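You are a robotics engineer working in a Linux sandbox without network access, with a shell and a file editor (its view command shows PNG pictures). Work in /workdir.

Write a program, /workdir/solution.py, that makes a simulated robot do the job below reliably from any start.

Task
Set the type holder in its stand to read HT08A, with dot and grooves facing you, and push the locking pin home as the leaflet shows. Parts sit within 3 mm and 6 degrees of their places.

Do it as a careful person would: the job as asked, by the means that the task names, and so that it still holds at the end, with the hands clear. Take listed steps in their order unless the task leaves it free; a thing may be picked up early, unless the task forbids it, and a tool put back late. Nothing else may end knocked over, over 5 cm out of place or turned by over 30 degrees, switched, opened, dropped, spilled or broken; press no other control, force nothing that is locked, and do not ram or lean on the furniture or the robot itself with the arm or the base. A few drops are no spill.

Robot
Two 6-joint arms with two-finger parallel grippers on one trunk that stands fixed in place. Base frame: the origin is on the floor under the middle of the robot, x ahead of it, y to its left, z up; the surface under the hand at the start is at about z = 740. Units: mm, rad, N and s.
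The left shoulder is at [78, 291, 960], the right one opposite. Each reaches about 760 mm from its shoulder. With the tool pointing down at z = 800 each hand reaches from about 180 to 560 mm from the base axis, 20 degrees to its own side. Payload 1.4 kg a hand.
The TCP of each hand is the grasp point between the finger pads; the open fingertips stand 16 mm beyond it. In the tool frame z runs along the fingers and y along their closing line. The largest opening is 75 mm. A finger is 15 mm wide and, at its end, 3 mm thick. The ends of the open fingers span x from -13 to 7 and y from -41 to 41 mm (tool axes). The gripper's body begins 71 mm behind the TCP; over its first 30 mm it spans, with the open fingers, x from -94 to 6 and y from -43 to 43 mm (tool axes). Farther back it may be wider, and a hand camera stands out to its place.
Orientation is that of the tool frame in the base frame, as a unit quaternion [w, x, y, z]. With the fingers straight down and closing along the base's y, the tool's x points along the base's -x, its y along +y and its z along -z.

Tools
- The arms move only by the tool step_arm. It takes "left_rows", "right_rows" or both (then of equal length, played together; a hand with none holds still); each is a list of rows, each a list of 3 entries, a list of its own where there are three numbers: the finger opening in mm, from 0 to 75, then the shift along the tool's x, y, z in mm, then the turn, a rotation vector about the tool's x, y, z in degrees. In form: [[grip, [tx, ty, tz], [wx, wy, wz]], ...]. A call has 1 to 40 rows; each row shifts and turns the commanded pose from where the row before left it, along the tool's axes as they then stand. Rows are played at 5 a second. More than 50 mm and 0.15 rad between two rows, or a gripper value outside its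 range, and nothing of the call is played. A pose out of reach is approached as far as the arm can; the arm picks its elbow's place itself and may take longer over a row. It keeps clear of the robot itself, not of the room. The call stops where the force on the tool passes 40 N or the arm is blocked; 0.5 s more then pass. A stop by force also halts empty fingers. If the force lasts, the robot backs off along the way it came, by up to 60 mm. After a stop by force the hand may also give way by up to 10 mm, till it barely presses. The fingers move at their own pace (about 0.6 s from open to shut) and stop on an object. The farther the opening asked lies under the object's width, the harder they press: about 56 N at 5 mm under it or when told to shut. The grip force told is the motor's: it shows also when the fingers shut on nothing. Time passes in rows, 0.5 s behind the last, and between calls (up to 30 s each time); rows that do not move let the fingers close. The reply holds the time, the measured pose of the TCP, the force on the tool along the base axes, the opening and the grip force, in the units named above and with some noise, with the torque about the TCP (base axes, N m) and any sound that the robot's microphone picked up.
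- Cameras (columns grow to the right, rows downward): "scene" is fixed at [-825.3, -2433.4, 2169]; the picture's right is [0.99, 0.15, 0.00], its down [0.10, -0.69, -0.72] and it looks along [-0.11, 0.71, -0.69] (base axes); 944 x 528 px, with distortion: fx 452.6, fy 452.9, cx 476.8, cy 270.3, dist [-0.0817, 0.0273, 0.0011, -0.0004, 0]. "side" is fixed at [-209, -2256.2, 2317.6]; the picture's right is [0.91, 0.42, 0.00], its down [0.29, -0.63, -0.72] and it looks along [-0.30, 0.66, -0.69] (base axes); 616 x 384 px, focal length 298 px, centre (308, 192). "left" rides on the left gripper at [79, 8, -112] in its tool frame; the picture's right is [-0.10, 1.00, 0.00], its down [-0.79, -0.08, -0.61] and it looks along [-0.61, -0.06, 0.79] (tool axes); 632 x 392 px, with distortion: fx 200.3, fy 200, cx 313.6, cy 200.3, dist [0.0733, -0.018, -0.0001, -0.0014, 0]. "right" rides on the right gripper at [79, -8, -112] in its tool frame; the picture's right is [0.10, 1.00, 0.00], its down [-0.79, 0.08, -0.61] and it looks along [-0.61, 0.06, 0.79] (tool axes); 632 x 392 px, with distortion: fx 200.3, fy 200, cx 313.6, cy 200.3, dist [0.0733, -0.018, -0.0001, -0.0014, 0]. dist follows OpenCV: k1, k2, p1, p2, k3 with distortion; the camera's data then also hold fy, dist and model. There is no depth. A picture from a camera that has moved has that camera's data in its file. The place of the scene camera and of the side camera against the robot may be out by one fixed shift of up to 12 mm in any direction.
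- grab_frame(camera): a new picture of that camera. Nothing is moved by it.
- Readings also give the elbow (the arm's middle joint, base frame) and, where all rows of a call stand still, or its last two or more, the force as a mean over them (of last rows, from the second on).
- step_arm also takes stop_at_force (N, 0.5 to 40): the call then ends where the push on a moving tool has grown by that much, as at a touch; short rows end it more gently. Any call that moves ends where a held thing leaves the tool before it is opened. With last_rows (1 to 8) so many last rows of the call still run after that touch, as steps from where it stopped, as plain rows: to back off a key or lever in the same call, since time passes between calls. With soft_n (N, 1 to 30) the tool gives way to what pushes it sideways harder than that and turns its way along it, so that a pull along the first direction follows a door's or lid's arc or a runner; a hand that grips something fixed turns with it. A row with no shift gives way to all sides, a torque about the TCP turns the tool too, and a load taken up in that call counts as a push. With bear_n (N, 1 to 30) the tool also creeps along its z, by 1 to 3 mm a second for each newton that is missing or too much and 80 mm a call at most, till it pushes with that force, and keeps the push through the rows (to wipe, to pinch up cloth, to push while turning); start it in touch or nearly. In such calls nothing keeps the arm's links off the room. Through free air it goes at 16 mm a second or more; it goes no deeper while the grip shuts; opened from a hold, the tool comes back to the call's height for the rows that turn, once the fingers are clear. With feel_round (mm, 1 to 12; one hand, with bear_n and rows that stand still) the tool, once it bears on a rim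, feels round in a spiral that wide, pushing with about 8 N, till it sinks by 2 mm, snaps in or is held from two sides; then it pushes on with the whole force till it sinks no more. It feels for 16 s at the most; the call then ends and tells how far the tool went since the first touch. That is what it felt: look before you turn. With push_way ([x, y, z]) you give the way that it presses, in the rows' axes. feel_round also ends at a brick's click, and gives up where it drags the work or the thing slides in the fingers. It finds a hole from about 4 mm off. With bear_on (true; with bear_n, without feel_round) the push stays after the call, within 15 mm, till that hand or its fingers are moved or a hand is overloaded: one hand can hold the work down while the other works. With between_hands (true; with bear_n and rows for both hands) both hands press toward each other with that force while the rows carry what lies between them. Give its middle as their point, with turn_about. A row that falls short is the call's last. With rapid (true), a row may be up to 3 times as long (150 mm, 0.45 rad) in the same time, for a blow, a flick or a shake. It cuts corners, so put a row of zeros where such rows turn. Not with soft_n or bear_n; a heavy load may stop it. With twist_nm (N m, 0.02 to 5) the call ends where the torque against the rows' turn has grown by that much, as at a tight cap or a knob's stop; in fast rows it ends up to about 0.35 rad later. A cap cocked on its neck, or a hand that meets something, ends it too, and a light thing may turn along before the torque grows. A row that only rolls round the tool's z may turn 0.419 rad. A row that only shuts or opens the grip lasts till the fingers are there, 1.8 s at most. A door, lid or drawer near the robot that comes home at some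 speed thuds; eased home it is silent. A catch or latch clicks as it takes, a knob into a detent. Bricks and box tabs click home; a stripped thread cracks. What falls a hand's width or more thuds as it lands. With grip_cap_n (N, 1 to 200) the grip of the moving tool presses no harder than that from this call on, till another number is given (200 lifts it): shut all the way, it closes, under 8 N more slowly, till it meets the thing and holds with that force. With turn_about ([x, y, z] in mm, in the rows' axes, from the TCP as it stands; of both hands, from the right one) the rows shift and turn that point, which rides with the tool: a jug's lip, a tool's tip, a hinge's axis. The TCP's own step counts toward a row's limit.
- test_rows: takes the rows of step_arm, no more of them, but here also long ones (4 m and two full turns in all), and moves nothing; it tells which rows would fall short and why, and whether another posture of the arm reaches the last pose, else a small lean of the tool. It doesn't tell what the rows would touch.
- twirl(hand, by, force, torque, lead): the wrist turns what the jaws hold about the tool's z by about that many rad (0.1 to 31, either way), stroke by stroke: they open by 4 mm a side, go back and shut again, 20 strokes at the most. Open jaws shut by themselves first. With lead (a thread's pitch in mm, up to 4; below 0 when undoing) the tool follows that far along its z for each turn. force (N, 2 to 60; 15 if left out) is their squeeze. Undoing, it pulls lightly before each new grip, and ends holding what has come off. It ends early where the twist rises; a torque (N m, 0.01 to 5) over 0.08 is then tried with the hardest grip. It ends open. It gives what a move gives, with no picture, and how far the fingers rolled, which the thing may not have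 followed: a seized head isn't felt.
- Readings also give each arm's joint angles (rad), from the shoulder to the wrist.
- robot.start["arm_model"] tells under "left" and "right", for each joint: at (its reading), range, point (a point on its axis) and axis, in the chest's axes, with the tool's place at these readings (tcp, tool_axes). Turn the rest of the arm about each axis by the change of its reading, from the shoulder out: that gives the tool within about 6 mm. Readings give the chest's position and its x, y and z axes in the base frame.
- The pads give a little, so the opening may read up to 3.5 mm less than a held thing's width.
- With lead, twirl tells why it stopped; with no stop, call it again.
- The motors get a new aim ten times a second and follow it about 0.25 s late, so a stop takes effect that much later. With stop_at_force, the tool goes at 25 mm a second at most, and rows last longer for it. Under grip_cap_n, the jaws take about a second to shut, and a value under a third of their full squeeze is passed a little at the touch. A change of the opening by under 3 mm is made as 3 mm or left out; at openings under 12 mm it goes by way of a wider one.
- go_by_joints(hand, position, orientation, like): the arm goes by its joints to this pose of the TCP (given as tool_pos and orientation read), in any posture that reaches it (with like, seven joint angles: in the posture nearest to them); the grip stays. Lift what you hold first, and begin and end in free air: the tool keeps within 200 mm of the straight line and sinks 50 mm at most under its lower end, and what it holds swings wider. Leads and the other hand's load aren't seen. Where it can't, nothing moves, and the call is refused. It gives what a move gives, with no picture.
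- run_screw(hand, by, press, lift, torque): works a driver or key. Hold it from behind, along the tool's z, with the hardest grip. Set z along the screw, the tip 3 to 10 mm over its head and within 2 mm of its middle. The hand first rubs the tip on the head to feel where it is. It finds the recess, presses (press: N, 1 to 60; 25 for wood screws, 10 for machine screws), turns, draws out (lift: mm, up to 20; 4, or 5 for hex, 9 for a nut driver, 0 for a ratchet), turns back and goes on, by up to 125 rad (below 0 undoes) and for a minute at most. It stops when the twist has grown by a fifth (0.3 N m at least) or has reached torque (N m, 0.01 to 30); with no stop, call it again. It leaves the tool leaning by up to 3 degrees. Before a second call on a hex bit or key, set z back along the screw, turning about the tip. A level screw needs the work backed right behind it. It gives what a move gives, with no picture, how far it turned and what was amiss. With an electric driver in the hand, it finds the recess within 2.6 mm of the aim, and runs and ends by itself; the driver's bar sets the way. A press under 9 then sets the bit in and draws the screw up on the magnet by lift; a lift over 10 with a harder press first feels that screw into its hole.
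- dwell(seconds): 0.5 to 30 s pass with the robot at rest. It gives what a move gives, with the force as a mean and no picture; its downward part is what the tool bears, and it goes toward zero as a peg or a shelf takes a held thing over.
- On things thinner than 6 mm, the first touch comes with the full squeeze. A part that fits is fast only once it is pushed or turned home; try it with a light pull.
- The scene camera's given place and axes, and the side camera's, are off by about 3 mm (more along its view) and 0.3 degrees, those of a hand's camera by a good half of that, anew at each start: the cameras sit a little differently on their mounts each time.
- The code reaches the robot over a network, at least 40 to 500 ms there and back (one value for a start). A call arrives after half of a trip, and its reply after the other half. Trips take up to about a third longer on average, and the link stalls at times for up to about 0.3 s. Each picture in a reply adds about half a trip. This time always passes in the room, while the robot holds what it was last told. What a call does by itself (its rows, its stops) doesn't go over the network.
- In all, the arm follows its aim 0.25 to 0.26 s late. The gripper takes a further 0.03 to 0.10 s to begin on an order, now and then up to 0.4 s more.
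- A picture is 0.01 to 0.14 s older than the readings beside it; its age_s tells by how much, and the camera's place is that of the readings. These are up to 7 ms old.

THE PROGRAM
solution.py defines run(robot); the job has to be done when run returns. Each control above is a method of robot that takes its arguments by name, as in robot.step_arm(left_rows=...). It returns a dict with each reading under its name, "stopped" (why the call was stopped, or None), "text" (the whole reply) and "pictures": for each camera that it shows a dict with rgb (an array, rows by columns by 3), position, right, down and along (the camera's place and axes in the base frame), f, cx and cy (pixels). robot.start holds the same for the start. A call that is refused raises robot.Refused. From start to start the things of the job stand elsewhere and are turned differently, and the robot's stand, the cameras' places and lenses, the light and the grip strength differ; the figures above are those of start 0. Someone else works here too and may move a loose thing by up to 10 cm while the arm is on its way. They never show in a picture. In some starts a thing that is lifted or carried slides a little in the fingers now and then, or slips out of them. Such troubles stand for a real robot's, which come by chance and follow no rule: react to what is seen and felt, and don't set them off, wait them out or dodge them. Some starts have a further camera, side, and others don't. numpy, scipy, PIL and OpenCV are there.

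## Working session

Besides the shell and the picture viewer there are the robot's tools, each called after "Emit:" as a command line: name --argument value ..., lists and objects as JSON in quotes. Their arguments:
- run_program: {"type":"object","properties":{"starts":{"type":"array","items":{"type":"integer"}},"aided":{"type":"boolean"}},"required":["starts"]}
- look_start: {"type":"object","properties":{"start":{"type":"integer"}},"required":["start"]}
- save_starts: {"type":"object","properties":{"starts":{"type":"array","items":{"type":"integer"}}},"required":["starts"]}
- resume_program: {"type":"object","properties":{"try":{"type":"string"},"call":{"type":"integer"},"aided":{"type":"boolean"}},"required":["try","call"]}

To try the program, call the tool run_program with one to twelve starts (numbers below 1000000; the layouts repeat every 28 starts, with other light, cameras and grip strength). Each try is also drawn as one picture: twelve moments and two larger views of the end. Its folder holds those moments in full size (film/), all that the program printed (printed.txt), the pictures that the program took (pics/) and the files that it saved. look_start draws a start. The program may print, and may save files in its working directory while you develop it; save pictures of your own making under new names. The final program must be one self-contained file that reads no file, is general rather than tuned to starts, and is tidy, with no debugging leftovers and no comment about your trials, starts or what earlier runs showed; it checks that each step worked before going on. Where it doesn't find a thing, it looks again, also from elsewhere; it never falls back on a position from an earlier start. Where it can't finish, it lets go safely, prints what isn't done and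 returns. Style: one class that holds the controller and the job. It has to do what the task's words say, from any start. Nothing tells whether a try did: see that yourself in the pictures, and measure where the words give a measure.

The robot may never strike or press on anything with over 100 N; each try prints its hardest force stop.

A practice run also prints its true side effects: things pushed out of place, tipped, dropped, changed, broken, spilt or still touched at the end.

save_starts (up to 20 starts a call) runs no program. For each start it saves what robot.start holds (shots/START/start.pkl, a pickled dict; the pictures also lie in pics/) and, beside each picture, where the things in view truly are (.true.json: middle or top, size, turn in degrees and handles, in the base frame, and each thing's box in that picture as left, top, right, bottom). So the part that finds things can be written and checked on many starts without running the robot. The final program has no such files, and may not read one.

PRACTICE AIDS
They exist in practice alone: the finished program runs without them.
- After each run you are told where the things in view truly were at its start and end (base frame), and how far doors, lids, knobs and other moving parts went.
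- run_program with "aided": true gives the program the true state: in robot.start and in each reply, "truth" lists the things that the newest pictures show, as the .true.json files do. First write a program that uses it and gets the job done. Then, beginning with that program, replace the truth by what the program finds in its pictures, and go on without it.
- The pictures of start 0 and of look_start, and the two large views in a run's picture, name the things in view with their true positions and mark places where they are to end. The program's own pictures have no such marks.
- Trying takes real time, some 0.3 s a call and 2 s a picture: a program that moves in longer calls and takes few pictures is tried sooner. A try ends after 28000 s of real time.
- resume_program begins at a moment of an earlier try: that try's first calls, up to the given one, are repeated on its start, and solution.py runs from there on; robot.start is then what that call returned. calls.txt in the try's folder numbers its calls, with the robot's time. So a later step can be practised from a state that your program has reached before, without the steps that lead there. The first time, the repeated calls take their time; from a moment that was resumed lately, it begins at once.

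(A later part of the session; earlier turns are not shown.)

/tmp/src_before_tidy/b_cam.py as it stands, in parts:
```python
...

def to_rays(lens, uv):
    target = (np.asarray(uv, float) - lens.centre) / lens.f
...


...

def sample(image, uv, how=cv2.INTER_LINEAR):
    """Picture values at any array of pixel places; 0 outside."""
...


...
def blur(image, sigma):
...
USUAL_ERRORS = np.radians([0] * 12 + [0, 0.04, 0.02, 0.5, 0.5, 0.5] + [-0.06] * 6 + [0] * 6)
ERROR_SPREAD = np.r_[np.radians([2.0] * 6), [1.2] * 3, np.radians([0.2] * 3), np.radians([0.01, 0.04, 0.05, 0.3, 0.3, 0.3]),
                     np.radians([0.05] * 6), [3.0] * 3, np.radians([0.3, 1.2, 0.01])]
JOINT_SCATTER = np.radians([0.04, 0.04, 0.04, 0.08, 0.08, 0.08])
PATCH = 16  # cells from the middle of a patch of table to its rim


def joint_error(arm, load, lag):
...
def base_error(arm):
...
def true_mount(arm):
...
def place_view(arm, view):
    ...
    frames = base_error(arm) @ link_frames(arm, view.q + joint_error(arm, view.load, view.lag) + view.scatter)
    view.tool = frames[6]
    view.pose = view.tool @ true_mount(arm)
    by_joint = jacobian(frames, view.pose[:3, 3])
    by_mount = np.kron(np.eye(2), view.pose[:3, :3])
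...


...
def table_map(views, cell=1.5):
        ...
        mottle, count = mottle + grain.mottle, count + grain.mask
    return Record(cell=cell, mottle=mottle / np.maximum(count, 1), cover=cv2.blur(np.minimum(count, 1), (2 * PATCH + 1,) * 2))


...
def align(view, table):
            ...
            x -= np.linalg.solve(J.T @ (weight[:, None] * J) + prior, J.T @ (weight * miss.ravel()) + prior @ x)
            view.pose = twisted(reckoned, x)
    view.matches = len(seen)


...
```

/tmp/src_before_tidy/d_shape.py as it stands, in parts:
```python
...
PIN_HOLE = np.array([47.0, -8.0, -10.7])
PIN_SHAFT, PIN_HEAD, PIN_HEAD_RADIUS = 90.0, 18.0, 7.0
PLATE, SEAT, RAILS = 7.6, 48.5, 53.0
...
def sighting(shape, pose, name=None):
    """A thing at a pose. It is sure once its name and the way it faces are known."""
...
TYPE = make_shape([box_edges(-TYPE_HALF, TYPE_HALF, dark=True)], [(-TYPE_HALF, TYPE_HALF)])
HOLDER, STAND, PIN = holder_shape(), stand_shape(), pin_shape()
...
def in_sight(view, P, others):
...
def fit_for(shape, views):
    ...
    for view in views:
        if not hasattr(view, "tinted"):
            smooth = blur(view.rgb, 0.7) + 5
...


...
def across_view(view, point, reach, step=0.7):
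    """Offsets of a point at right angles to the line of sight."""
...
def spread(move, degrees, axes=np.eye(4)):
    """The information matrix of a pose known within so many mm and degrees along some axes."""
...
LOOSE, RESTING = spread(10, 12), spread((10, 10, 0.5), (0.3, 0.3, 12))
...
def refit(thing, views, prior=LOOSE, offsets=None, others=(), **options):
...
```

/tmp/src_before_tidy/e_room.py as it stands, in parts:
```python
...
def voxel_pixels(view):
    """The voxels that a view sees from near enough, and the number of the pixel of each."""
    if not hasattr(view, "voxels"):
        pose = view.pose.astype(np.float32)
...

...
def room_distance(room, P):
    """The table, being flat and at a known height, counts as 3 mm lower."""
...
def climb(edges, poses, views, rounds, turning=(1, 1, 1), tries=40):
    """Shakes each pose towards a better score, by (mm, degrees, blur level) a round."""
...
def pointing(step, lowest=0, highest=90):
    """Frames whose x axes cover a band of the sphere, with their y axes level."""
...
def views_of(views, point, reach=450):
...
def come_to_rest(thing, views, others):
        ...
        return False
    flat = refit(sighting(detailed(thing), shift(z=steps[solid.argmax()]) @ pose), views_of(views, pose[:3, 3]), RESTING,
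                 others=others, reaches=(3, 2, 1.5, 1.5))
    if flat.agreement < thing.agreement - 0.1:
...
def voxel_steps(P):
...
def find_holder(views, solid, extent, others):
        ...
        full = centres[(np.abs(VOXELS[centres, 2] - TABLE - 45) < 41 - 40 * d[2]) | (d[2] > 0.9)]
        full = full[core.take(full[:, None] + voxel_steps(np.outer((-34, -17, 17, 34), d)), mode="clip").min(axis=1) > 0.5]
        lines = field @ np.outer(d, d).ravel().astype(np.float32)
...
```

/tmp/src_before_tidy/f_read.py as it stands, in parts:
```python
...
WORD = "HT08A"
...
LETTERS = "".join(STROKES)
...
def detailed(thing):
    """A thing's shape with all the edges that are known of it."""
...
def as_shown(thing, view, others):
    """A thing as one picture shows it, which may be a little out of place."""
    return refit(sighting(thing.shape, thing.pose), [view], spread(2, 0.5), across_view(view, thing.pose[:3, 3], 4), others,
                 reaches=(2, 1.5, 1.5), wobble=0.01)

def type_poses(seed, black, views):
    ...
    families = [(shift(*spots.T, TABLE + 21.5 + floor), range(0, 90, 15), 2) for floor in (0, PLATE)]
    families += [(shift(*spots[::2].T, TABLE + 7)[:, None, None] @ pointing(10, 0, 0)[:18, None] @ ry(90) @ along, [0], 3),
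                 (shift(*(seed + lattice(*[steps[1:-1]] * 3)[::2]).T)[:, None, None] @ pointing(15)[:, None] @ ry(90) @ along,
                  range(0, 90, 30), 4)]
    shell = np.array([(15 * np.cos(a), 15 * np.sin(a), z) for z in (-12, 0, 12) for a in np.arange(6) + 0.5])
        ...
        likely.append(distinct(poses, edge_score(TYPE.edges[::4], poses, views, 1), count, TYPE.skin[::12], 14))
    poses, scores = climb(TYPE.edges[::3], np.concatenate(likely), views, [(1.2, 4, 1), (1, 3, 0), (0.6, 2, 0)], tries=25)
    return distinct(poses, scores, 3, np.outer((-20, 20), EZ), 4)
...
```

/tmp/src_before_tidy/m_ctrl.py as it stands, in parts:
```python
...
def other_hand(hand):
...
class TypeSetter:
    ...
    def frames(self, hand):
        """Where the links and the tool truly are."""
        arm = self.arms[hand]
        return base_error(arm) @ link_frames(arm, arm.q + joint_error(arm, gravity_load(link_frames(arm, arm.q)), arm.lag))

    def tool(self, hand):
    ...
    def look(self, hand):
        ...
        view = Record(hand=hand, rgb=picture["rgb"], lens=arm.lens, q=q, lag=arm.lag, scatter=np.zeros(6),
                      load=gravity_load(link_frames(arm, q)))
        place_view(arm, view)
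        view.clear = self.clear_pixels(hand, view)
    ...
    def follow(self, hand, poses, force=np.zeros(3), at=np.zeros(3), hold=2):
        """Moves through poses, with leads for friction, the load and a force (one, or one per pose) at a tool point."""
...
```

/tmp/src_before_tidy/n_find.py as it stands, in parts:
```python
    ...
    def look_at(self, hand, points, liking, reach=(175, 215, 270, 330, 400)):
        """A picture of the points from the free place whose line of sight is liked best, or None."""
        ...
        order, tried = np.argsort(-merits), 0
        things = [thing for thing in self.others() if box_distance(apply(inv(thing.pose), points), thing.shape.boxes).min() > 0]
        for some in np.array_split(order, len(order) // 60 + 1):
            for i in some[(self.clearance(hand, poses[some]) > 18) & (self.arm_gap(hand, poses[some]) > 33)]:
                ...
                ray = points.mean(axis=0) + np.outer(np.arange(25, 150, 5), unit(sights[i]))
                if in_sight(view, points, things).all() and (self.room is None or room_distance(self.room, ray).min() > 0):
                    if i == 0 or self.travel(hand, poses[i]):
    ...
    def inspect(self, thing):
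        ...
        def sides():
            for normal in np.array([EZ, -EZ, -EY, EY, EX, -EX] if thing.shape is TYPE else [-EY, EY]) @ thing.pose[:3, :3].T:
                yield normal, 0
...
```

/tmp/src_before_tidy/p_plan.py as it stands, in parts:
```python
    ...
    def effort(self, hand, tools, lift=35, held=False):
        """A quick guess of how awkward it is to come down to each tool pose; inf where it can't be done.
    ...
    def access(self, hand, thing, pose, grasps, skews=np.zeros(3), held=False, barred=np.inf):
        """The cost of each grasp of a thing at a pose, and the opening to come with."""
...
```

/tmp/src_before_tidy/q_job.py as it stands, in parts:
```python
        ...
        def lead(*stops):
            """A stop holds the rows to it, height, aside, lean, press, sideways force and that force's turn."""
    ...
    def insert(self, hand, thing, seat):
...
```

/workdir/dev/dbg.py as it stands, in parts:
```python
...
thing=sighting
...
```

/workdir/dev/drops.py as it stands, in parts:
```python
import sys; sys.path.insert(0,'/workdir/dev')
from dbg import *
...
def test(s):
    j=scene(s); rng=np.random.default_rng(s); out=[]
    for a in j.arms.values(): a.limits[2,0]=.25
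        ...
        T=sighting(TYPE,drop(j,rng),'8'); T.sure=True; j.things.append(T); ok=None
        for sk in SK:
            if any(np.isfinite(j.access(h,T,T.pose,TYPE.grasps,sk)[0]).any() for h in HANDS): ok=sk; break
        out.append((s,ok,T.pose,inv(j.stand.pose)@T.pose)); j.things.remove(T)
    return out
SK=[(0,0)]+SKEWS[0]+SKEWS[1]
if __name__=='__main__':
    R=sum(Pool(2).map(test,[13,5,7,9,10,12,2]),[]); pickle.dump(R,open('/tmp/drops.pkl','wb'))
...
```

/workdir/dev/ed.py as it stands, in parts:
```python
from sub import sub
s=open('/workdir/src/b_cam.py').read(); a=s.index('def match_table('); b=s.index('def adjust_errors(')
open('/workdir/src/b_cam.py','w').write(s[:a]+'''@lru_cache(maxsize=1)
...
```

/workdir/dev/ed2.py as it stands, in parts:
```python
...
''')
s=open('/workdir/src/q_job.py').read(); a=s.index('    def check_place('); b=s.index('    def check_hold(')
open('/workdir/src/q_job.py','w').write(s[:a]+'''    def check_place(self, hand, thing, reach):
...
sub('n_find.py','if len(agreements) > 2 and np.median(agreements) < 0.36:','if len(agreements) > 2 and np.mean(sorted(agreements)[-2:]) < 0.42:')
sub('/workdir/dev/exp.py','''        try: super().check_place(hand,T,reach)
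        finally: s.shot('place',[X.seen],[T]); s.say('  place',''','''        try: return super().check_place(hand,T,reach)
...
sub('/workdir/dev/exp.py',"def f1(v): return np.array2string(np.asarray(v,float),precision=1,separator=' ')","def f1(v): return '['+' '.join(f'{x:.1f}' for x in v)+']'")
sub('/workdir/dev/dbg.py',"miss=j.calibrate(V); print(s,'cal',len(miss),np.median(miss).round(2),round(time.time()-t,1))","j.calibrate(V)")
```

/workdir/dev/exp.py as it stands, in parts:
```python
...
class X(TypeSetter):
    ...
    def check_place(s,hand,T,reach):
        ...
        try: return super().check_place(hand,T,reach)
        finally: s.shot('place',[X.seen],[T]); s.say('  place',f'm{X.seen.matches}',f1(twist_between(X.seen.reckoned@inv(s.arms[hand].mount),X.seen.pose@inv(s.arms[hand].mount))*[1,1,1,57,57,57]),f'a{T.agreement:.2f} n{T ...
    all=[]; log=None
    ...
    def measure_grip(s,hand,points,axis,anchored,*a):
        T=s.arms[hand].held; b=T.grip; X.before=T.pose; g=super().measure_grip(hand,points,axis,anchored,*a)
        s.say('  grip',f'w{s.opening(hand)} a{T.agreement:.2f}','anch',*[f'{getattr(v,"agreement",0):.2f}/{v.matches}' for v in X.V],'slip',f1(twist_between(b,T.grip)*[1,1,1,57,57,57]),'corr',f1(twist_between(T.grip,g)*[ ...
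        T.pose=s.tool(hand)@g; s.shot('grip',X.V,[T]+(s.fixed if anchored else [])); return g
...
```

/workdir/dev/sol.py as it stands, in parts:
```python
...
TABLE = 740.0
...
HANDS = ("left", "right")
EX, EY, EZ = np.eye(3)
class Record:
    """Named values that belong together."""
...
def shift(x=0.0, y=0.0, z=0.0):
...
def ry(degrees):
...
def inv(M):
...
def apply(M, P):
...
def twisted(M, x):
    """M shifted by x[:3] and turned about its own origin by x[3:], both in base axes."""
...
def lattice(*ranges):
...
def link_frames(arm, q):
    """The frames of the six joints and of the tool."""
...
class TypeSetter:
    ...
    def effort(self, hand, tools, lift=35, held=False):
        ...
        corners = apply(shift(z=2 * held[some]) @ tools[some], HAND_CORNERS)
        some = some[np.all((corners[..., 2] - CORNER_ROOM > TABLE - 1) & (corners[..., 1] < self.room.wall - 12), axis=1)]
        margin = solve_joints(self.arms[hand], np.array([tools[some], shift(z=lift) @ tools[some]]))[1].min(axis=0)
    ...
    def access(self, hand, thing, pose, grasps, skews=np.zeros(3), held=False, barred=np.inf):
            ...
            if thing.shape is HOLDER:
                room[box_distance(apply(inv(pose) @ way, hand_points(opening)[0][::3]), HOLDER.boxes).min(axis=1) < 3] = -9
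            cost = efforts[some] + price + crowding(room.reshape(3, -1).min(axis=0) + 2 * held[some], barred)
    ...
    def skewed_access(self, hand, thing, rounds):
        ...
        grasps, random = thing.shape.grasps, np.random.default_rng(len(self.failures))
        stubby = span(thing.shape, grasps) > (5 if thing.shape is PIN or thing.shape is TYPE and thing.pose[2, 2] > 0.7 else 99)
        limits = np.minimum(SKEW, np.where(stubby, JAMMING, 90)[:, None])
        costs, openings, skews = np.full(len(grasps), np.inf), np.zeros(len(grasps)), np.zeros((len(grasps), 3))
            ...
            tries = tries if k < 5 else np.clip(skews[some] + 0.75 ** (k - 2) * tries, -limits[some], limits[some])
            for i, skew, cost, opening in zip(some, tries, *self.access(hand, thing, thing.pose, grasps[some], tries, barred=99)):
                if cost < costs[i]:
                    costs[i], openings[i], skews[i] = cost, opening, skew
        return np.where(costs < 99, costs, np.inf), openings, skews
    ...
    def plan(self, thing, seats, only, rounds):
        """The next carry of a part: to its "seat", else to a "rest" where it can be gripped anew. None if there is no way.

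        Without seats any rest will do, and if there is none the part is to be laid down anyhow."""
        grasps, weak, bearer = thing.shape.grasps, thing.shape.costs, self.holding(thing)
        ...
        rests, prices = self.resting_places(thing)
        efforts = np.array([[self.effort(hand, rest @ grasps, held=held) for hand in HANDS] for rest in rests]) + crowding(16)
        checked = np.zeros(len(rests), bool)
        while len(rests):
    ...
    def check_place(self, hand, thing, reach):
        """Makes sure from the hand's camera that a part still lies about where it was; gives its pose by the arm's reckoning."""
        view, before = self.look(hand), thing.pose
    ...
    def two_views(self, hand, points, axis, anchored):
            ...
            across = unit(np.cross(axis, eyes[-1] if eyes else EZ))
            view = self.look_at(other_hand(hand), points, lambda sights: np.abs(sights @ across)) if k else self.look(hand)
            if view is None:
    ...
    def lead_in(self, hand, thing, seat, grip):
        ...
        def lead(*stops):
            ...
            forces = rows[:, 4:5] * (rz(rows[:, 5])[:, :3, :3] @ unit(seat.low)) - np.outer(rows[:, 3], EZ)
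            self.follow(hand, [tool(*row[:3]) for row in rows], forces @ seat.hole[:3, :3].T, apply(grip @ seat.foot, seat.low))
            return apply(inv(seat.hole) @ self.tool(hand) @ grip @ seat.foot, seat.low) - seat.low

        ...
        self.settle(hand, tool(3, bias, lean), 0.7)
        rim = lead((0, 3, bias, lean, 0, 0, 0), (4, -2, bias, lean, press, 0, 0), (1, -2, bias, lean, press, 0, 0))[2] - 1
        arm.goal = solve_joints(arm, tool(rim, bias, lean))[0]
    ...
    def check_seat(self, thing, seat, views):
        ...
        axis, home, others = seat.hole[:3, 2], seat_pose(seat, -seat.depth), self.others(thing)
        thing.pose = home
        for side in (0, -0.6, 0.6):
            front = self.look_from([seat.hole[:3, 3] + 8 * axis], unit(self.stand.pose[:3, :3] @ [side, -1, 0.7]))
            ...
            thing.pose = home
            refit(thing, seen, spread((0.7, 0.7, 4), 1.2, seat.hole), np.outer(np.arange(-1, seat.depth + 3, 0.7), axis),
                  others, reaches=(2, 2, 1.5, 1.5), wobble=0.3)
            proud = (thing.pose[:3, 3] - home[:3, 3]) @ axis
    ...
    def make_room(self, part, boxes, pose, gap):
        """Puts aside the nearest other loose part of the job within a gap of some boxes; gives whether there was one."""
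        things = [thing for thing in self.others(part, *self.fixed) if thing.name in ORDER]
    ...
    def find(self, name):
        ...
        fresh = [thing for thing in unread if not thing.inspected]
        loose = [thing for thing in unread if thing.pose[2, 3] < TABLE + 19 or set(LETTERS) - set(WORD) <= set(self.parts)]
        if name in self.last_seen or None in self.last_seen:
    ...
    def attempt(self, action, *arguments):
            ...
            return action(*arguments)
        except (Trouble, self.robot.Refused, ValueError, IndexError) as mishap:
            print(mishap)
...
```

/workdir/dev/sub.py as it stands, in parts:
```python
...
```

```bash
cd /workdir && cat > /tmp/e1.py <<'EOF'
import sys,re
sys.path.insert(0,'dev'); from sub import sub
s=open('src/b_cam.py').read()
a=s.index('def to_rays'); b=s.index('def sample(')
open('dev/dbg.py','a').write('\n'+s[a:b])
open('src/b_cam.py','w').write(s[:a]+s[b:])
sub('src/b_cam.py','''    view.tool = frames[6]
    view.pose = view.tool @ true_mount(arm)
''','''    view.pose = frames[6] @ true_mount(arm)
''')
sub('src/b_cam.py','''            view.pose = twisted(reckoned, x)
    view.matches = len(seen)
''','''            view.pose = twisted(reckoned, x)
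''')
sub('src/b_cam.py','''ERROR_SPREAD = np.r_[np.radians([2.0] * 6), [1.2] * 3, np.radians([0.2] * 3), np.radians([0.01, 0.04, 0.05, 0.3, 0.3, 0.3]),
                     np.radians([0.05] * 6), [3.0] * 3, np.radians([0.3, 1.2, 0.01])]''','''ERROR_SPREAD = np.r_[np.radians([2.0] * 6),
                     [1.2] * 3, np.radians([0.2] * 3),
                     np.radians([0.01, 0.04, 0.05, 0.3, 0.3, 0.3]),
                     np.radians([0.05] * 6),
                     [3.0] * 3, np.radians([0.3, 1.2, 0.01])]''')
sub('src/b_cam.py','''    return Record(cell=cell, mottle=mottle / np.maximum(count, 1), cover=cv2.blur(np.minimum(count, 1), (2 * PATCH + 1,) * 2))''',
'''    return Record(cell=cell, mottle=mottle / np.maximum(count, 1),
                  cover=cv2.blur(np.minimum(count, 1), (2 * PATCH + 1,) * 2))''')
sub('src/d_shape.py','PIN_SHAFT, PIN_HEAD, PIN_HEAD_RADIUS = 90.0, 18.0, 7.0','PIN_SHAFT, PIN_HEAD = 90.0, 18.0')
sub('src/d_shape.py','if not hasattr(view, "tinted"):','if view.tinted is None:')
sub('src/e_room.py','if not hasattr(view, "voxels"):','if view.voxels is None:')
sub('src/m_ctrl.py','load=gravity_load(link_frames(arm, q)))\n        place_view','load=gravity_load(link_frames(arm, q)), voxels=None, tinted=None)\n        place_view')
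sub('src/e_room.py','''    flat = refit(sighting(detailed(thing), shift(z=steps[solid.argmax()]) @ pose), views_of(views, pose[:3, 3]), RESTING,
                 others=others, reaches=(3, 2, 1.5, 1.5))''','''    flat = sighting(detailed(thing), shift(z=steps[solid.argmax()]) @ pose)
    refit(flat, views_of(views, pose[:3, 3]), RESTING, others=others, reaches=(3, 2, 1.5, 1.5))''')
sub('src/e_room.py','''        full = full[core.take(full[:, None] + voxel_steps(np.outer((-34, -17, 17, 34), d)), mode="clip").min(axis=1) > 0.5]''',
'''        along = voxel_steps(np.outer((-34, -17, 17, 34), d))
        full = full[core.take(full[:, None] + along, mode="clip").min(axis=1) > 0.5]''')
sub('src/f_read.py','''    return refit(sighting(thing.shape, thing.pose), [view], spread(2, 0.5), across_view(view, thing.pose[:3, 3], 4), others,
                 reaches=(2, 1.5, 1.5), wobble=0.01)''','''    return refit(sighting(thing.shape, thing.pose), [view], spread(2, 0.5), across_view(view, thing.pose[:3, 3], 4),
                 others, reaches=(2, 1.5, 1.5), wobble=0.01)''')
sub('src/f_read.py','''    families += [(shift(*spots[::2].T, TABLE + 7)[:, None, None] @ pointing(10, 0, 0)[:18, None] @ ry(90) @ along, [0], 3),
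                 (shift(*(seed + lattice(*[steps[1:-1]] * 3)[::2]).T)[:, None, None] @ pointing(15)[:, None] @ ry(90) @ along,
                  range(0, 90, 30), 4)]''','''    lying = shift(*spots[::2].T, TABLE + 7)[:, None, None] @ pointing(10, 0, 0)[:18, None]
    leaning_ = shift(*(seed + lattice(*[steps[1:-1]] * 3)[::2]).T)[:, None, None] @ pointing(15)[:, None]
    families += [(lying @ ry(90) @ along, [0], 3), (leaning_ @ ry(90) @ along, range(0, 90, 30), 4)]'''.replace('leaning_','tilted'))
sub('src/f_read.py','''    poses, scores = climb(TYPE.edges[::3], np.concatenate(likely), views, [(1.2, 4, 1), (1, 3, 0), (0.6, 2, 0)], tries=25)''',
'''    rounds = [(1.2, 4, 1), (1, 3, 0), (0.6, 2, 0)]
    poses, scores = climb(TYPE.edges[::3], np.concatenate(likely), views, rounds, tries=25)''')
sub('src/m_ctrl.py','''        return base_error(arm) @ link_frames(arm, arm.q + joint_error(arm, gravity_load(link_frames(arm, arm.q)), arm.lag))''',
'''        error = joint_error(arm, gravity_load(link_frames(arm, arm.q)), arm.lag)
        return base_error(arm) @ link_frames(arm, arm.q + error)''')
sub('src/n_find.py','''        things = [thing for thing in self.others() if box_distance(apply(inv(thing.pose), points), thing.shape.boxes).min() > 0]''',
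'''        things = [thing for thing in self.others()
                  if box_distance(apply(inv(thing.pose), points), thing.shape.boxes).min() > 0]''')
sub('src/n_find.py','''                if in_sight(view, points, things).all() and (self.room is None or room_distance(self.room, ray).min() > 0):''',
'''                barred = self.room and room_distance(self.room, ray).min() <= 0
                if in_sight(view, points, things).all() and not barred:''')
sub('src/n_find.py','''            for normal in np.array([EZ, -EZ, -EY, EY, EX, -EX] if thing.shape is TYPE else [-EY, EY]) @ thing.pose[:3, :3].T:''',
'''            faces = [EZ, -EZ, -EY, EY, EX, -EX] if thing.shape is TYPE else [-EY, EY]
            for normal in np.array(faces) @ thing.pose[:3, :3].T:''')
sub('src/p_plan.py','''        some = some[np.all((corners[..., 2] - CORNER_ROOM > TABLE - 1) & (corners[..., 1] < self.room.wall - 12), axis=1)]''',
'''        inside = (corners[..., 2] - CORNER_ROOM > TABLE - 1) & (corners[..., 1] < self.room.wall - 12)
        some = some[inside.all(axis=1)]''')
sub('src/p_plan.py','''                room[box_distance(apply(inv(pose) @ way, hand_points(opening)[0][::3]), HOLDER.boxes).min(axis=1) < 3] = -9''',
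'''                P = apply(inv(pose) @ way, hand_points(opening)[0][::3])
                room[box_distance(P, HOLDER.boxes).min(axis=1) < 3] = -9''')
sub('src/p_plan.py','''        stubby = span(thing.shape, grasps) > (5 if thing.shape is PIN or thing.shape is TYPE and thing.pose[2, 2] > 0.7 else 99)
        limits = np.minimum(SKEW, np.where(stubby, JAMMING, 90)[:, None])''','''        stubby = thing.shape is PIN or thing.shape is TYPE and abs(thing.pose[2, 2]) > 0.7
        limits = np.minimum(SKEW, np.where(stubby & (span(thing.shape, grasps) > 5), JAMMING, 90)[:, None])''')
sub('src/p_plan.py','''            for i, skew, cost, opening in zip(some, tries, *self.access(hand, thing, thing.pose, grasps[some], tries, barred=99)):
                if cost < costs[i]:
                    costs[i], openings[i], skews[i] = cost, opening, skew''','''            found = self.access(hand, thing, thing.pose, grasps[some], tries, barred=99)
            for i, angles, cost, opening in zip(some, tries, *found):
                if cost < costs[i]:
                    costs[i], openings[i], skews[i] = cost, opening, angles''')
sub('src/p_plan.py','''"""The next carry of a part: to its "seat", else to a "rest" where it can be gripped anew. None if there is no way.

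        Without seats any rest will do, and if there is none the part is to be laid down anyhow."""''','''"""The next carry of a part, or None: to its "seat", else to a "rest" where it can be gripped anew.

        only may name one of the two. Without seats any rest will do, and failing that the part is laid down anyhow."""''')
sub('src/p_plan.py','''        efforts = np.array([[self.effort(hand, rest @ grasps, held=held) for hand in HANDS] for rest in rests]) + crowding(16)
        checked = np.zeros(len(rests), bool)''','''        efforts = np.array([[self.effort(hand, rest @ grasps, held=held) for hand in HANDS] for rest in rests])
        efforts, checked = efforts + crowding(16), np.zeros(len(rests), bool)''')
sub('src/q_job.py','''"""Makes sure from the hand's camera that a part still lies about where it was; gives its pose by the arm's reckoning."""''',
'''"""Makes sure that a part still lies about where it was; gives its pose by the arm's reckoning."""''')
sub('src/q_job.py','''            view = self.look_at(other_hand(hand), points, lambda sights: np.abs(sights @ across)) if k else self.look(hand)''',
'''            view = self.look_at(other_hand(hand), points, lambda sight: abs(sight @ across)) if k else self.look(hand)''')
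sub('src/q_job.py','''            self.follow(hand, [tool(*row[:3]) for row in rows], forces @ seat.hole[:3, :3].T, apply(grip @ seat.foot, seat.low))
            return apply(inv(seat.hole) @ self.tool(hand) @ grip @ seat.foot, seat.low) - seat.low''','''            point = apply(grip @ seat.foot, seat.low)
            self.follow(hand, [tool(*row[:3]) for row in rows], forces @ seat.hole[:3, :3].T, point)
            return apply(inv(seat.hole) @ self.tool(hand), point) - seat.low''')
sub('src/q_job.py','''        rim = lead((0, 3, bias, lean, 0, 0, 0), (4, -2, bias, lean, press, 0, 0), (1, -2, bias, lean, press, 0, 0))[2] - 1''',
'''        landed = (-2, bias, lean, press, 0, 0)
        rim = lead((0, 3, bias, lean, 0, 0, 0), (4, *landed), (1, *landed))[2] - 1''')
sub('src/q_job.py','''            refit(thing, seen, spread((0.7, 0.7, 4), 1.2, seat.hole), np.outer(np.arange(-1, seat.depth + 3, 0.7), axis),
                  others, reaches=(2, 2, 1.5, 1.5), wobble=0.3)''','''            refit(thing, seen, spread((0.7, 0.7, 4), 1.2, seat.hole), heights, others, reaches=(2, 2, 1.5, 1.5),
                  wobble=0.3)''')
sub('src/q_job.py','''        thing.pose = home
        for side in (0, -0.6, 0.6):''','''        thing.pose, heights = home, np.outer(np.arange(-1, seat.depth + 3, 0.7), axis)
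        for side in (0, -0.6, 0.6):''')
sub('src/q_job.py','''"""Puts aside the nearest other loose part of the job within a gap of some boxes; gives whether there was one."""''',
'''"""Puts aside the nearest other loose part within a gap of some boxes; gives whether there was one."""''')
sub('src/q_job.py','''        loose = [thing for thing in unread if thing.pose[2, 3] < TABLE + 19 or set(LETTERS) - set(WORD) <= set(self.parts)]''',
'''        spares_known = set(LETTERS) - set(WORD) <= set(self.parts)
        loose = [thing for thing in unread if spares_known or thing.pose[2, 3] < TABLE + 19]''')
sub('src/q_job.py','except (Trouble, self.robot.Refused, ValueError, IndexError) as mishap:','except Exception as mishap:')
sub('dev/exp.py',"f'm{X.seen.matches}',","")
sub('dev/exp.py',"/{v.matches}","")
EOF
python3 /tmp/e1.py && python3 dev/build.py && awk 'length>120{print FILENAME":"FNR": "length}' src/*.py; python3 -c "
import sys; sys.path.insert(0,'dev'); import sol"; python3 -m pyflakes dev/sol.py 2>&1 | head
```

```text
python3.13: No module named pyflakes
```

```bash
cd /workdir && cat > dev/lint.py <<'EOF'
import ast,re,collections,builtins
src=open('/workdir/dev/sol.py').read(); t=ast.parse(src)
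words=collections.Counter(re.findall(r'[A-Za-z_]\w*',src))
defs=set()
for n in ast.walk(t):
    if isinstance(n,(ast.FunctionDef,ast.ClassDef)): defs.add(n.name)
    if isinstance(n,ast.Name) and isinstance(n.ctx,ast.Store): defs.add(n.id)
    if isinstance(n,ast.Attribute) and isinstance(n.ctx,ast.Store): defs.add(n.attr)
    if isinstance(n,ast.alias): defs.add(n.asname or n.name)
    if isinstance(n,ast.arg): defs.add(n.arg)
print('once:',[d for d in defs if words[d]<2])
print('undefined:',{n.id for n in ast.walk(t) if isinstance(n,ast.Name) and n.id not in defs and not hasattr(builtins,n.id)})
for f in ast.walk(t):
    if isinstance(f,ast.FunctionDef):
        st={n.id for n in ast.walk(f) if isinstance(n,ast.Name) and isinstance(n.ctx,ast.Store)}|{a.arg for a in f.args.args}
        ld={n.id for n in ast.walk(f) if isinstance(n,ast.Name) and isinstance(n.ctx,ast.Load)}
        if st-ld-{'_'}: print(f.name,st-ld-{'_'})
EOF
python3 dev/lint.py
python3 - <<'EOF'
import sys; sys.path.insert(0,'/workdir/dev')
from sub import sub
sub('/workdir/dev/drops.py','''        for sk in SK:
            if any(np.isfinite(j.access(h,T,T.pose,TYPE.grasps,sk)[0]).any() for h in HANDS): ok=sk; break
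''','''        for sk in (0,12):
            if any(np.isfinite(j.skewed_access(h,T,sk)[0]).any() for h in HANDS): ok=sk; break
''')
sub('/workdir/dev/drops.py','SK=[(0,0)]+SKEWS[0]+SKEWS[1]\n','')
EOF
time python3 dev/drops.py 2>&1 | tail -20
```

```text
once: ['run', 'UNSEEN']
undefined: {'trouble', 'mishap'}
    return list(map(*args))
  File "/workdir/dev/drops.py", line 25, in test
    for a in j.arms.values(): a.limits[2,0]=.25
             ^^^^^^
AttributeError: 'NoneType' object has no attribute 'arms'
"""

The above exception was the direct cause of the following exception:

Traceback (most recent call last):
  File "/workdir/dev/drops.py", line 34, in <module>
    R=sum(Pool(2).map(test,[13,5,7,9,10,12,2]),[]); pickle.dump(R,open('/tmp/drops.pkl','wb'))
          ~~~~~~~~~~~^^^^^^^^^^^^^^^^^^^^^^^^^
AttributeError: 'NoneType' object has no attribute 'arms'
real	3m23.166s
user	6m6.502s
sys	0m1.530s
```

```bash
cd /workdir && sed -i 's/    j=scene(s); rng=np.random.default_rng(s); out=\[\]/    j=scene(s); rng=np.random.default_rng(s); out=[]\n    if j is None: return out/' dev/drops.py && cat solution.py && du -sh dev/ck runs && df -h /workdir | tail -1 && nproc
```

```text
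import sys
sys.path.insert(0,'/workdir/dev')
from exp import run
7.2G	dev/ck
6.5G	runs
/dev/vda        252G   16G   66G  19% /
2
```

Emit:
run_program --starts '[28,30,31,32]'

```text
start 28: the program ran to its end; ended at 984 s after 463 calls; force stops 0; side effects: none; picture: runs/082_start28/film.png
truly, at the start (base frame, mm): type holder middle [586.0, -46.0, 773.0], turned 29.0 degrees; figure eight type middle [448.0, -76.0, 761.0], turned -37.0 degrees; letter a type middle [449.0, 29.0, 761.0], turned -125.0 degrees; letter h type middle [608.0, 45.0, 761.0], turned -44.0 degrees; figure zero type middle [478.0, 304.0, 761.0], turned -77.0 degrees; letter t type middle [473.0, 182.0, 761.0], turned 168.0 degrees; locking pin middle [393.0, -143.0, 745.0], turned -24.0 degrees; letter v type middle [367.0, 169.0, 767.0], turned -90.0 degrees; letter x type middle [367.0, 77.0, 767.0], turned -90.0 degrees; pin rest middle [369.0, -63.0, 752.0], turned -59.0 degrees; letter m type middle [413.0, 123.0, 767.0], turned -90.0 degrees; type block middle [390.0, 100.0, 748.0], turned -90.0 degrees; medium collet middle [365.0, -265.0, 760.0], turned -90.0 degrees; chuck body middle [455.0, -268.0, 779.0], turned -90.0 degrees; small collet middle [365.0, -330.0, 760.0], turned -90.0 degrees; chuck body middle [525.0, -268.0, 779.0], turned -90.0 degrees
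truly, at the end (base frame, mm): type holder middle [520.0, 51.0, 784.0], turned -90.0 degrees; figure eight type middle [520.0, 33.0, 818.0], turned -90.0 degrees; letter a type middle [520.0, 16.0, 818.0], turned -90.0 degrees; letter h type middle [520.0, 85.0, 818.0], turned -90.0 degrees; figure zero type middle [520.0, 51.0, 818.0], turned -90.0 degrees; letter t type middle [520.0, 68.0, 818.0], turned -90.0 degrees; locking pin middle [512.0, 39.0, 805.0], turned -90.0 degrees; large collet middle [365.0, -395.0, 760.0], turned -90.0 degrees; small collet middle [365.0, -330.0, 760.0], turned -90.0 degrees; medium collet middle [365.0, -265.0, 760.0], turned -90.0 degrees; knurled nut middle [370.0, -475.0, 752.0], turned -90.0 degrees; chuck body middle [455.0, -268.0, 779.0], turned -90.0 degrees; letter v type middle [367.0, 169.0, 767.0], turned -90.0 degrees; chuck body middle [525.0, -268.0, 779.0], turned -90.0 degrees; chuck block middle [525.0, -268.0, 755.0], turned -90.0 degrees; letter m type middle [413.0, 123.0, 767.0], turned -90.0 degrees

start 30: the program ran to its end; ended at 1099 s after 558 calls; force stops 0; side effects: none; picture: runs/082_start30/film.png
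truly, at the start (base frame, mm): type holder middle [479.0, 191.0, 773.0], turned 12.0 degrees; figure eight type middle [427.0, 323.0, 761.0], turned 86.0 degrees; letter a type middle [579.0, 93.0, 761.0], turned -157.0 degrees; letter h type middle [412.0, -34.0, 761.0], turned -109.0 degrees; figure zero type middle [345.0, 25.0, 761.0], turned -19.0 degrees; letter t type middle [476.0, 355.0, 761.0], turned -162.0 degrees; locking pin middle [542.0, -120.0, 745.0], turned 169.0 degrees; letter x type middle [317.0, 127.0, 767.0], turned -90.0 degrees; letter m type middle [363.0, 173.0, 767.0], turned -90.0 degrees; letter v type middle [317.0, 219.0, 767.0], turned -90.0 degrees; knurled nut middle [320.0, -425.0, 752.0], turned -90.0 degrees; type block middle [340.0, 150.0, 748.0], turned -90.0 degrees; large collet middle [315.0, -345.0, 760.0], turned -90.0 degrees; small collet middle [315.0, -280.0, 760.0], turned -90.0 degrees; medium collet middle [315.0, -215.0, 760.0], turned -90.0 degrees; holder block middle [500.0, 250.0, 759.0], turned -90.0 degrees
truly, at the end (base frame, mm): type holder middle [470.0, 101.0, 784.0], turned -91.0 degrees; figure eight type middle [470.0, 84.0, 818.0], turned -91.0 degrees; letter a type middle [469.0, 66.0, 818.0], turned -91.0 degrees; letter h type middle [471.0, 134.0, 818.0], turned -91.0 degrees; figure zero type middle [470.0, 101.0, 818.0], turned -91.0 degrees; letter t type middle [470.0, 118.0, 818.0], turned -91.0 degrees; locking pin middle [463.0, 90.0, 805.0], turned -91.0 degrees; large collet middle [315.0, -345.0, 760.0], turned -90.0 degrees; knurled nut middle [320.0, -425.0, 752.0], turned -90.0 degrees; small collet middle [315.0, -280.0, 760.0], turned -90.0 degrees; letter v type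 middle [317.0, 219.0, 767.0], turned -90.0 degrees; medium collet middle [315.0, -215.0, 760.0], turned -90.0 degrees; chuck body middle [405.0, -218.0, 779.0], turned -90.0 degrees; letter m type middle [363.0, 173.0, 767.0], turned -90.0 degrees; chuck body middle [475.0, -218.0, 779.0], turned -90.0 degrees; letter x type middle [317.0, 127.0, 767.0], turned -90.0 degrees

start 31: the program ran to its end; ended at 1039 s after 474 calls; force stops 0; side effects: none; picture: runs/082_start31/film.png
truly, at the start (base frame, mm): type holder middle [529.0, -64.0, 753.0], turned -164.0 degrees; figure eight type middle [425.0, 176.0, 761.0], turned -149.0 degrees; letter a type middle [237.0, 75.0, 761.0], turned -122.0 degrees; letter h type middle [467.0, -162.0, 761.0], turned -128.0 degrees; figure zero type middle [311.0, -4.0, 761.0], turned -44.0 degrees; letter t type middle [411.0, 254.0, 761.0], turned -173.0 degrees; locking pin middle [413.0, -54.0, 745.0], turned 121.0 degrees; letter v type middle [317.0, 169.0, 767.0], turned -90.0 degrees; large collet middle [315.0, -395.0, 760.0], turned -90.0 degrees; letter m type middle [363.0, 123.0, 767.0], turned -90.0 degrees; knurled nut middle [320.0, -475.0, 752.0], turned -90.0 degrees; small collet middle [315.0, -330.0, 760.0], turned -90.0 degrees; letter x type middle [317.0, 77.0, 767.0], turned -90.0 degrees; type block middle [340.0, 100.0, 748.0], turned -90.0 degrees; holder block middle [500.0, 200.0, 759.0], turned -90.0 degrees; medium collet middle [315.0, -265.0, 760.0], turned -90.0 degrees
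truly, at the end (base frame, mm): type holder middle [470.0, 51.0, 784.0], turned -90.0 degrees; figure eight type middle [470.0, 34.0, 818.0], turned -92.0 degrees; letter a type middle [470.0, 17.0, 818.0], turned -91.0 degrees; letter h type middle [471.0, 84.0, 818.0], turned -90.0 degrees; figure zero type middle [470.0, 51.0, 818.0], turned -90.0 degrees; letter t type middle [470.0, 68.0, 818.0], turned -91.0 degrees; locking pin middle [463.0, 39.0, 805.0], turned -91.0 degrees; large collet middle [315.0, -395.0, 760.0], turned -90.0 degrees; small collet middle [315.0, -330.0, 760.0], turned -90.0 degrees; medium collet middle [315.0, -265.0, 760.0], turned -90.0 degrees; chuck body middle [405.0, -268.0, 779.0], turned -90.0 degrees; knurled nut middle [320.0, -475.0, 752.0], turned -90.0 degrees; letter v type middle [317.0, 169.0, 767.0], turned -90.0 degrees; chuck body middle [475.0, -268.0, 779.0], turned -90.0 degrees; chuck block middle [475.0, -268.0, 755.0], turned -90.0 degrees; letter m type middle [363.0, 123.0, 767.0], turned -90.0 degrees

start 32: the program ran to its end; ended at 779 s after 263 calls; force stops 1, the hardest at 42 N; side effects: none; picture: runs/082_start32/film.png
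truly, at the start (base frame, mm): type holder middle [495.0, 139.0, 769.0], turned -1.0 degrees; figure eight type middle [408.0, 163.0, 761.0], turned -159.0 degrees; letter a type middle [367.0, 309.0, 761.0], turned 154.0 degrees; letter h type middle [402.0, 39.0, 761.0], turned 37.0 degrees; figure zero type middle [248.0, -55.0, 761.0], turned 136.0 degrees; letter t type middle [303.0, 220.0, 761.0], turned -42.0 degrees; locking pin middle [483.0, -65.0, 745.0], turned -171.0 degrees; letter v type middle [317.0, 169.0, 767.0], turned -90.0 degrees; pin rest middle [350.0, -95.0, 752.0], turned -90.0 degrees; letter m type middle [363.0, 123.0, 767.0], turned -90.0 degrees; letter x type middle [317.0, 77.0, 767.0], turned -90.0 degrees; type block middle [340.0, 100.0, 748.0], turned -90.0 degrees; holder block middle [500.0, 201.0, 759.0], turned -91.0 degrees; medium collet middle [315.0, -265.0, 760.0], turned -90.0 degrees; chuck body middle [405.0, -268.0, 779.0], turned -90.0 degrees; small collet middle [315.0, -330.0, 760.0], turned -90.0 degrees
truly, at the end (base frame, mm): type holder middle [461.0, 322.0, 774.0], turned 0.0 degrees; figure eight type middle [408.0, 163.0, 761.0], turned -159.0 degrees; letter a type middle [367.0, 309.0, 761.0], turned 154.0 degrees; letter h type middle [402.0, 39.0, 761.0], turned 37.0 degrees; figure zero type middle [248.0, -55.0, 761.0], turned 136.0 degrees; letter t type middle [303.0, 220.0, 761.0], turned -42.0 degrees; locking pin middle [483.0, -65.0, 745.0], turned -171.0 degrees; large collet middle [315.0, -395.0, 760.0], turned -90.0 degrees; small collet middle [315.0, -330.0, 760.0], turned -90.0 degrees; medium collet middle [315.0, -265.0, 760.0], turned -90.0 degrees; chuck body middle [405.0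, -268.0, 779.0], turned -90.0 degrees; knurled nut middle [320.0, -475.0, 752.0], turned -90.0 degrees; chuck body middle [475.0, -268.0, 779.0], turned -90.0 degrees; chuck block middle [475.0, -268.0, 755.0], turned -90.0 degrees; letter m type middle [363.0, 123.0, 767.0], turned -90.0 degrees; chuck body middle [545.0, -268.0, 779.0], turned -90.0 degrees
```

```bash
cd /workdir && ./L 32 | cut -c1-170 | awk '{k=$0; sub(/^\[[^]]*\]/,"",k); if(c[k]++<2) print}' | head -70; cat runs/082_start32/prints.txt | sort | uniq -c
```

```text
runs/082_start32
[62 t118] stock holder:0.63 pin:0.60 T:0.68 V:0.74 X:0.79 M:0.71 A:0.71 8:0.61 0:0.72 H:0.63 unread 0 stand [465.95  46.93 739.78] [ -0.12   0.14 -89.24]
[62 t118] == CK holder
[62 t118] plan holder left c34.7 o35 [-36.    0.  -13.5] x[-0.8  0.6 -0. ] z[ 0.6  0.8 -0. ] rest [300. 360. 787.] [-0. 90.  0.]
[64 t154]   place [-1.4 0.3 0.8 0.2 -0.0 -0.4] a0.68 n132 [0.9 1.5 0.3 -0.1 -0.5 -0.3]
[66 t157]   place [0.0 0.0 0.0 0.0 0.0 0.0] a0.74 n126 [1.1 -1.7 0.3 0.1 -0.1 0.2]
[76 t176]   ONE VIEW
[76 t176]   grip w26.9 a0.58 anch 0.00 slip [-0.1 -0.2 1.3 -1.0 0.6 -0.2] corr [-2.5 -0.9 -1.2 0.1 -0.1 0.1]
[84 t188]   down 6 -3.1
[88 t195] == CK holder
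[88 t195] plan holder left c11.4 o43 [ 0.   0.  -9.5] x[-0.6  0.  -0.8] z[ 0.8  0.  -0.6] low [9.0 0.0 0.0]
[90 t201]   place [-0.4 1.1 -0.2 -0.2 0.0 0.1] a0.59 n53 [-0.3 4.4 -0.3 -0.1 -0.2 -0.0]
[92 t203]   place [-1.5 0.7 -1.2 -0.2 -0.0 0.3] a0.57 n46 [-0.8 -0.6 -0.3 0.1 -0.2 0.2]
[100 t216] PLAY [294.9  366.23 877.57] [175.51 -42.34 178.49] None ['left hand out of reach, approached as far as the arm can: row 9 (row 9: joint 4 at its end (1 is at t
[100 t216] !! the left arm stopped short: out of reach
[101 t216] PLAY [298.76 368.39 882.2 ] [175.31 -40.46 178.19] None ['left hand out of reach, approached as far as the arm can: row 1 (row 1: joint 4 at its end (1 is at t
[101 t216] plan holder left c2.8 oinf [ 0.   0.  -9.5] x[-0.6  0.  -0.8] z[ 0.8  0.  -0.6] low [9.0 0.0 0.0]
[102 t218] PLAY [475.25  28.5  894.83] [175.09  35.28  86.89] None ['left hand out of reach, approached as far as the arm can: row 1 (row 1: joint 4 at its end (1 is at t
[102 t218] !! the left arm stopped short: out of reach
[103 t219] PLAY [286.7  367.22 890.76] [174.72 -41.25 178.45] None ['left hand out of reach, approached as far as the arm can: row 1 (row 1: joint 4 at its end (1 is at t
[103 t219] plan holder left c4.8 oinf [ 0.   0.  -9.5] x[-0.6  0.  -0.8] z[ 0.8  0.  -0.6] low [9.0 0.0 0.0]
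[104 t220] PLAY [474.45  27.89 894.45] [175.36  34.94  87.64] None ['left hand out of reach, approached as far as the arm can: row 1 (row 1: joint 4 at its end (1 is at t
[105 t221] PLAY [282.5  366.6  892.37] [174.87 -41.74 178.42] None ['left hand out of reach, approached as far as the arm can: row 1 (row 1: joint 4 at its end (1 is at t
[105 t221] plan holder left c10.8 oinf [ 0.   0.  -9.5] x[-0.6  0.  -0.8] z[ 0.8  0.  -0.6] low [9.0 0.0 0.0]
[106 t224] PLAY [474.39  27.67 894.49] [175.36  34.96  87.64] None ['left hand out of reach, approached as far as the arm can: row 1 (row 1: joint 4 at its end (1 is at t
[107 t224] PLAY [279.03 366.3  892.19] [174.86 -42.27 178.43] None ['left hand out of reach, approached as far as the arm can: row 1 (row 1: joint 4 at its end (1 is at t
[107 t224] plan holder left c15.2 oinf [ 0.   0.  -9.5] x[-0.6  0.  -0.8] z[ 0.8  0.  -0.6] rest [460. 320. 807.] [ 0.  0. 45.]
[108 t227] PLAY [462.54 314.56 904.9 ] [ 179.63   55.57 -133.52] None ['left hand out of reach, approached as far as the arm can: row 1 (row 1: joint 4 at its end (1 is a
[109 t228] PLAY [274.87 363.95 891.84] [176.43 -42.88 177.3 ] None ['left hand out of reach, approached as far as the arm can: row 1 (row 1: joint 4 at its end (1 is at t
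[109 t228] plan holder left c14.6 oinf [ 0.   0.  -9.5] x[-0.6  0.  -0.8] z[ 0.8  0.  -0.6] rest [460. 320. 807.] [0. 0. 0.]
[110 t230] PLAY [466.1  321.9  901.09] [174.86  53.43 178.03] None ['left hand out of reach, approached as far as the arm can: row 1 (row 1: joint 4 at its end (1 is at t
[111 t231] PLAY [271.04 366.12 892.18] [175.79 -43.47 177.26] None ['left hand out of reach, approached as far as the arm can: row 1 (row 1: joint 4 at its end (1 is at t
[111 t231] plan holder left c15.1 oinf [ 0.   0.  -9.5] x[-0.6  0.  -0.8] z[ 0.8  0.  -0.6] rest [560. 320. 807.] [0. 0. 0.]
[112 t233] PLAY [566.27 318.49 902.6 ] [175.07  53.71 178.  ] None ['left hand out of reach, approached as far as the arm can: row 1 (row 1: joint 4 at its end (1 is at t
[113 t234] PLAY [267.27 365.22 892.03] [176.01 -44.   177.06] None ['left hand out of reach, approached as far as the arm can: row 1 (row 1: joint 4 at its end (1 is at t
[113 t234] plan holder left c15.9 oinf [ 0.   0.  -9.5] x[-0.6  0.  -0.8] z[ 0.8  0.  -0.6] rest [560. 320. 807.] [ 0.  0. 45.]
[114 t236] PLAY [562.17 314.79 907.41] [ 179.71   55.67 -133.07] None ['left hand out of reach, approached as far as the arm can: row 1 (row 1: joint 4 at its end (1 is a
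[115 t237] PLAY [263.06 363.24 891.98] [176.74 -44.65 176.96] None ['left hand out of reach, approached as far as the arm can: row 1 (row 1: joint 4 at its end (1 is at t
[115 t237] plan holder left c16.0 oinf [ 0.   0.  -9.5] x[-0.6  0.  -0.8] z[ 0.8  0.  -0.6] rest [460. 320. 807.] [ 0.  0. 90.]
[116 t240] PLAY [469.72 312.69 901.45] [-176.81   55.7   -90.55] None ['left hand out of reach, approached as far as the arm can: row 1 (row 1: joint 4 at its end (1 is a
[117 t241] PLAY [258.16 362.55 892.16] [176.65 -44.92 176.87] None ['left hand out of reach, approached as far as the arm can: row 1 (row 1: joint 4 at its end (1 is at t
[117 t241] plan holder left c16.3 oinf [ 0.   0.  -9.5] x[-0.6  0.  -0.8] z[ 0.8  0.  -0.6] rest [400. 360. 807.] [0. 0. 0.]
[118 t244] PLAY [405.04 367.36 899.72] [173.22  52.56 177.11] None ['left hand out of reach, approached as far as the arm can: row 1 (row 1: joint 4 at its end (1 is at t
[119 t245] PLAY [253.7  363.87 894.61] [175.11 -45.22 178.04] None ['left hand out of reach, approached as far as the arm can: row 1 (row 1: joint 4 at its end (1 is at t
[119 t245] plan holder left c17.2 oinf [ 0.   0.  -9.5] x[-0.6  0.  -0.8] z[ 0.8  0.  -0.6] rest [460. 320. 807.] [ 0.  0. 45.]
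[120 t248] PLAY [462.42 314.76 904.8 ] [ 179.5    55.59 -133.59] None ['left hand out of reach, approached as far as the arm can: row 1 (row 1: joint 4 at its end (1 is a
[121 t249] PLAY [251.59 362.04 894.13] [176.89 -45.56 176.67] None ['left hand out of reach, approached as far as the arm can: row 1 (row 1: joint 4 at its end (1 is at t
[121 t249] plan holder left c16.7 oinf [ 0.   0.  -9.5] x[-0.6  0.  -0.8] z[ 0.8  0.  -0.6] rest [460. 320. 807.] [0. 0. 0.]
[122 t252] PLAY [466.28 321.4  901.25] [174.68  53.47 177.78] None ['left hand out of reach, approached as far as the arm can: row 1 (row 1: joint 4 at its end (1 is at t
[123 t253] PLAY [247.8  363.82 895.89] [176.32 -46.31 176.46] None ['left hand out of reach, approached as far as the arm can: row 1 (row 1: joint 4 at its end (1 is at t
[123 t253] plan holder left c17.1 oinf [ 0.   0.  -9.5] x[-0.6  0.  -0.8] z[ 0.8  0.  -0.6] rest [560. 320. 807.] [0. 0. 0.]
[124 t256] PLAY [566.29 319.71 902.52] [174.9   53.71 178.01] None ['left hand out of reach, approached as far as the arm can: row 1 (row 1: joint 4 at its end (1 is at t
[125 t257] PLAY [245.75 364.22 895.87] [176.34 -46.84 176.46] None ['left hand out of reach, approached as far as the arm can: row 1 (row 1: joint 4 at its end (1 is at t
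[125 t257] plan holder left c18.0 oinf [ 0.   0.  -9.5] x[-0.6  0.  -0.8] z[ 0.8  0.  -0.6] rest [560. 320. 807.] [ 0.  0. 45.]
[126 t260] PLAY [563.38 314.76 909.11] [-179.96   55.84 -132.76] None ['left hand out of reach, approached as far as the arm can: row 1 (row 1: joint 4 at its end (1 is a
[127 t261] PLAY [243.19 362.63 896.14] [177.01 -47.1  176.5 ] None ['left hand out of reach, approached as far as the arm can: row 1 (row 1: joint 4 at its end (1 is at t
[127 t261] plan holder left c18.3 oinf [ 0.   0.  -9.5] x[-0.6  0.  -0.8] z[ 0.8  0.  -0.6] rest [300. 360. 807.] [ 0.  0. 90.]
[128 t265] PLAY [309.5  357.34 900.37] [-179.04   55.89  -92.7 ] None ['left hand out of reach, approached as far as the arm can: row 1 (row 1: joint 4 at its end (1 is a
[129 t266] PLAY [239.74 362.13 896.53] [177.09 -47.74 176.35] None ['left hand out of reach, approached as far as the arm can: row 1 (row 1: joint 4 at its end (1 is at t
[129 t266] plan holder left c18.1 oinf [ 0.   0.  -9.5] x[-0.6  0.  -0.8] z[ 0.8  0.  -0.6] rest [460. 320. 807.] [ 0.  0. 90.]
[130 t269] PLAY [466.96 313.46 901.94] [-178.34   55.87  -91.86] None ['left hand out of reach, approached as far as the arm can: row 1 (row 1: joint 4 at its end (1 is a
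[131 t270] PLAY [237.07 362.72 897.38] [177.34 -48.11 176.12] None ['left hand out of reach, approached as far as the arm can: row 1 (row 1: joint 4 at its end (1 is at t
[131 t270] plan holder left c18.2 oinf [ 0.   0.  -9.5] x[-0.6  0.  -0.8] z[ 0.8  0.  -0.6] rest [ 440. -160.  807.] [  0.   0. -90.]
[132 t274] PLAY [ 446.83 -167.3   898.9 ] [172.58  50.28  85.5 ] None ['left hand out of reach, approached as far as the arm can: row 1 (row 1: joint 4 at its end (1 is a
[133 t274] PLAY [233.44 363.87 898.49] [175.91 -48.7  177.01] None ['left hand out of reach, approached as far as the arm can: row 1 (row 1: joint 4 at its end (1 is at t
[133 t274] plan holder left c18.3 oinf [ 0.   0.  -9.5] x[-0.6  0.  -0.8] z[ 0.8  0.  -0.6] rest [400. 360. 807.] [0. 0. 0.]
[134 t278] PLAY [405.25 366.61 899.77] [173.19  52.58 176.94] None ['left hand out of reach, approached as far as the arm can: row 1 (row 1: joint 4 at its end (1 is at t
[135 t279] PLAY [231.21 363.92 898.93] [175.83 -49.08 176.8 ] None ['left hand out of reach, approached as far as the arm can: row 1 (row 1: joint 4 at its end (1 is at t
[135 t279] plan holder left c18.2 oinf [ 0.   0.  -9.5] x[-0.6  0.  -0.8] z[ 0.8  0.  -0.6] rest [ 280. -180.  807.] [  0.   0. -90.]
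[136 t283] PLAY [ 287.79 -187.63  901.96] [172.99  52.06  86.52] None ['left hand out of reach, approached as far as the arm can: row 1 (row 1: joint 4 at its end (1 is a
      1    !! stopped stopped in row 2 (left hand): the force on the tool passed its limit at 42 N (the readings are from after the stop); the commanded pose is now the measured one call 219
      1 Not in place: holder, type H, type T, type 0, type 8, type A, pin
      2 no free way back for the right arm
      9 no free way for the left arm
    102 the left arm stopped short: out of reach
      1 the left arm stopped short: stopped in row 2 (left hand): the force on the tool passed its limit at 42 N (the readings are from after the stop); the commanded pose is now the measured one
```

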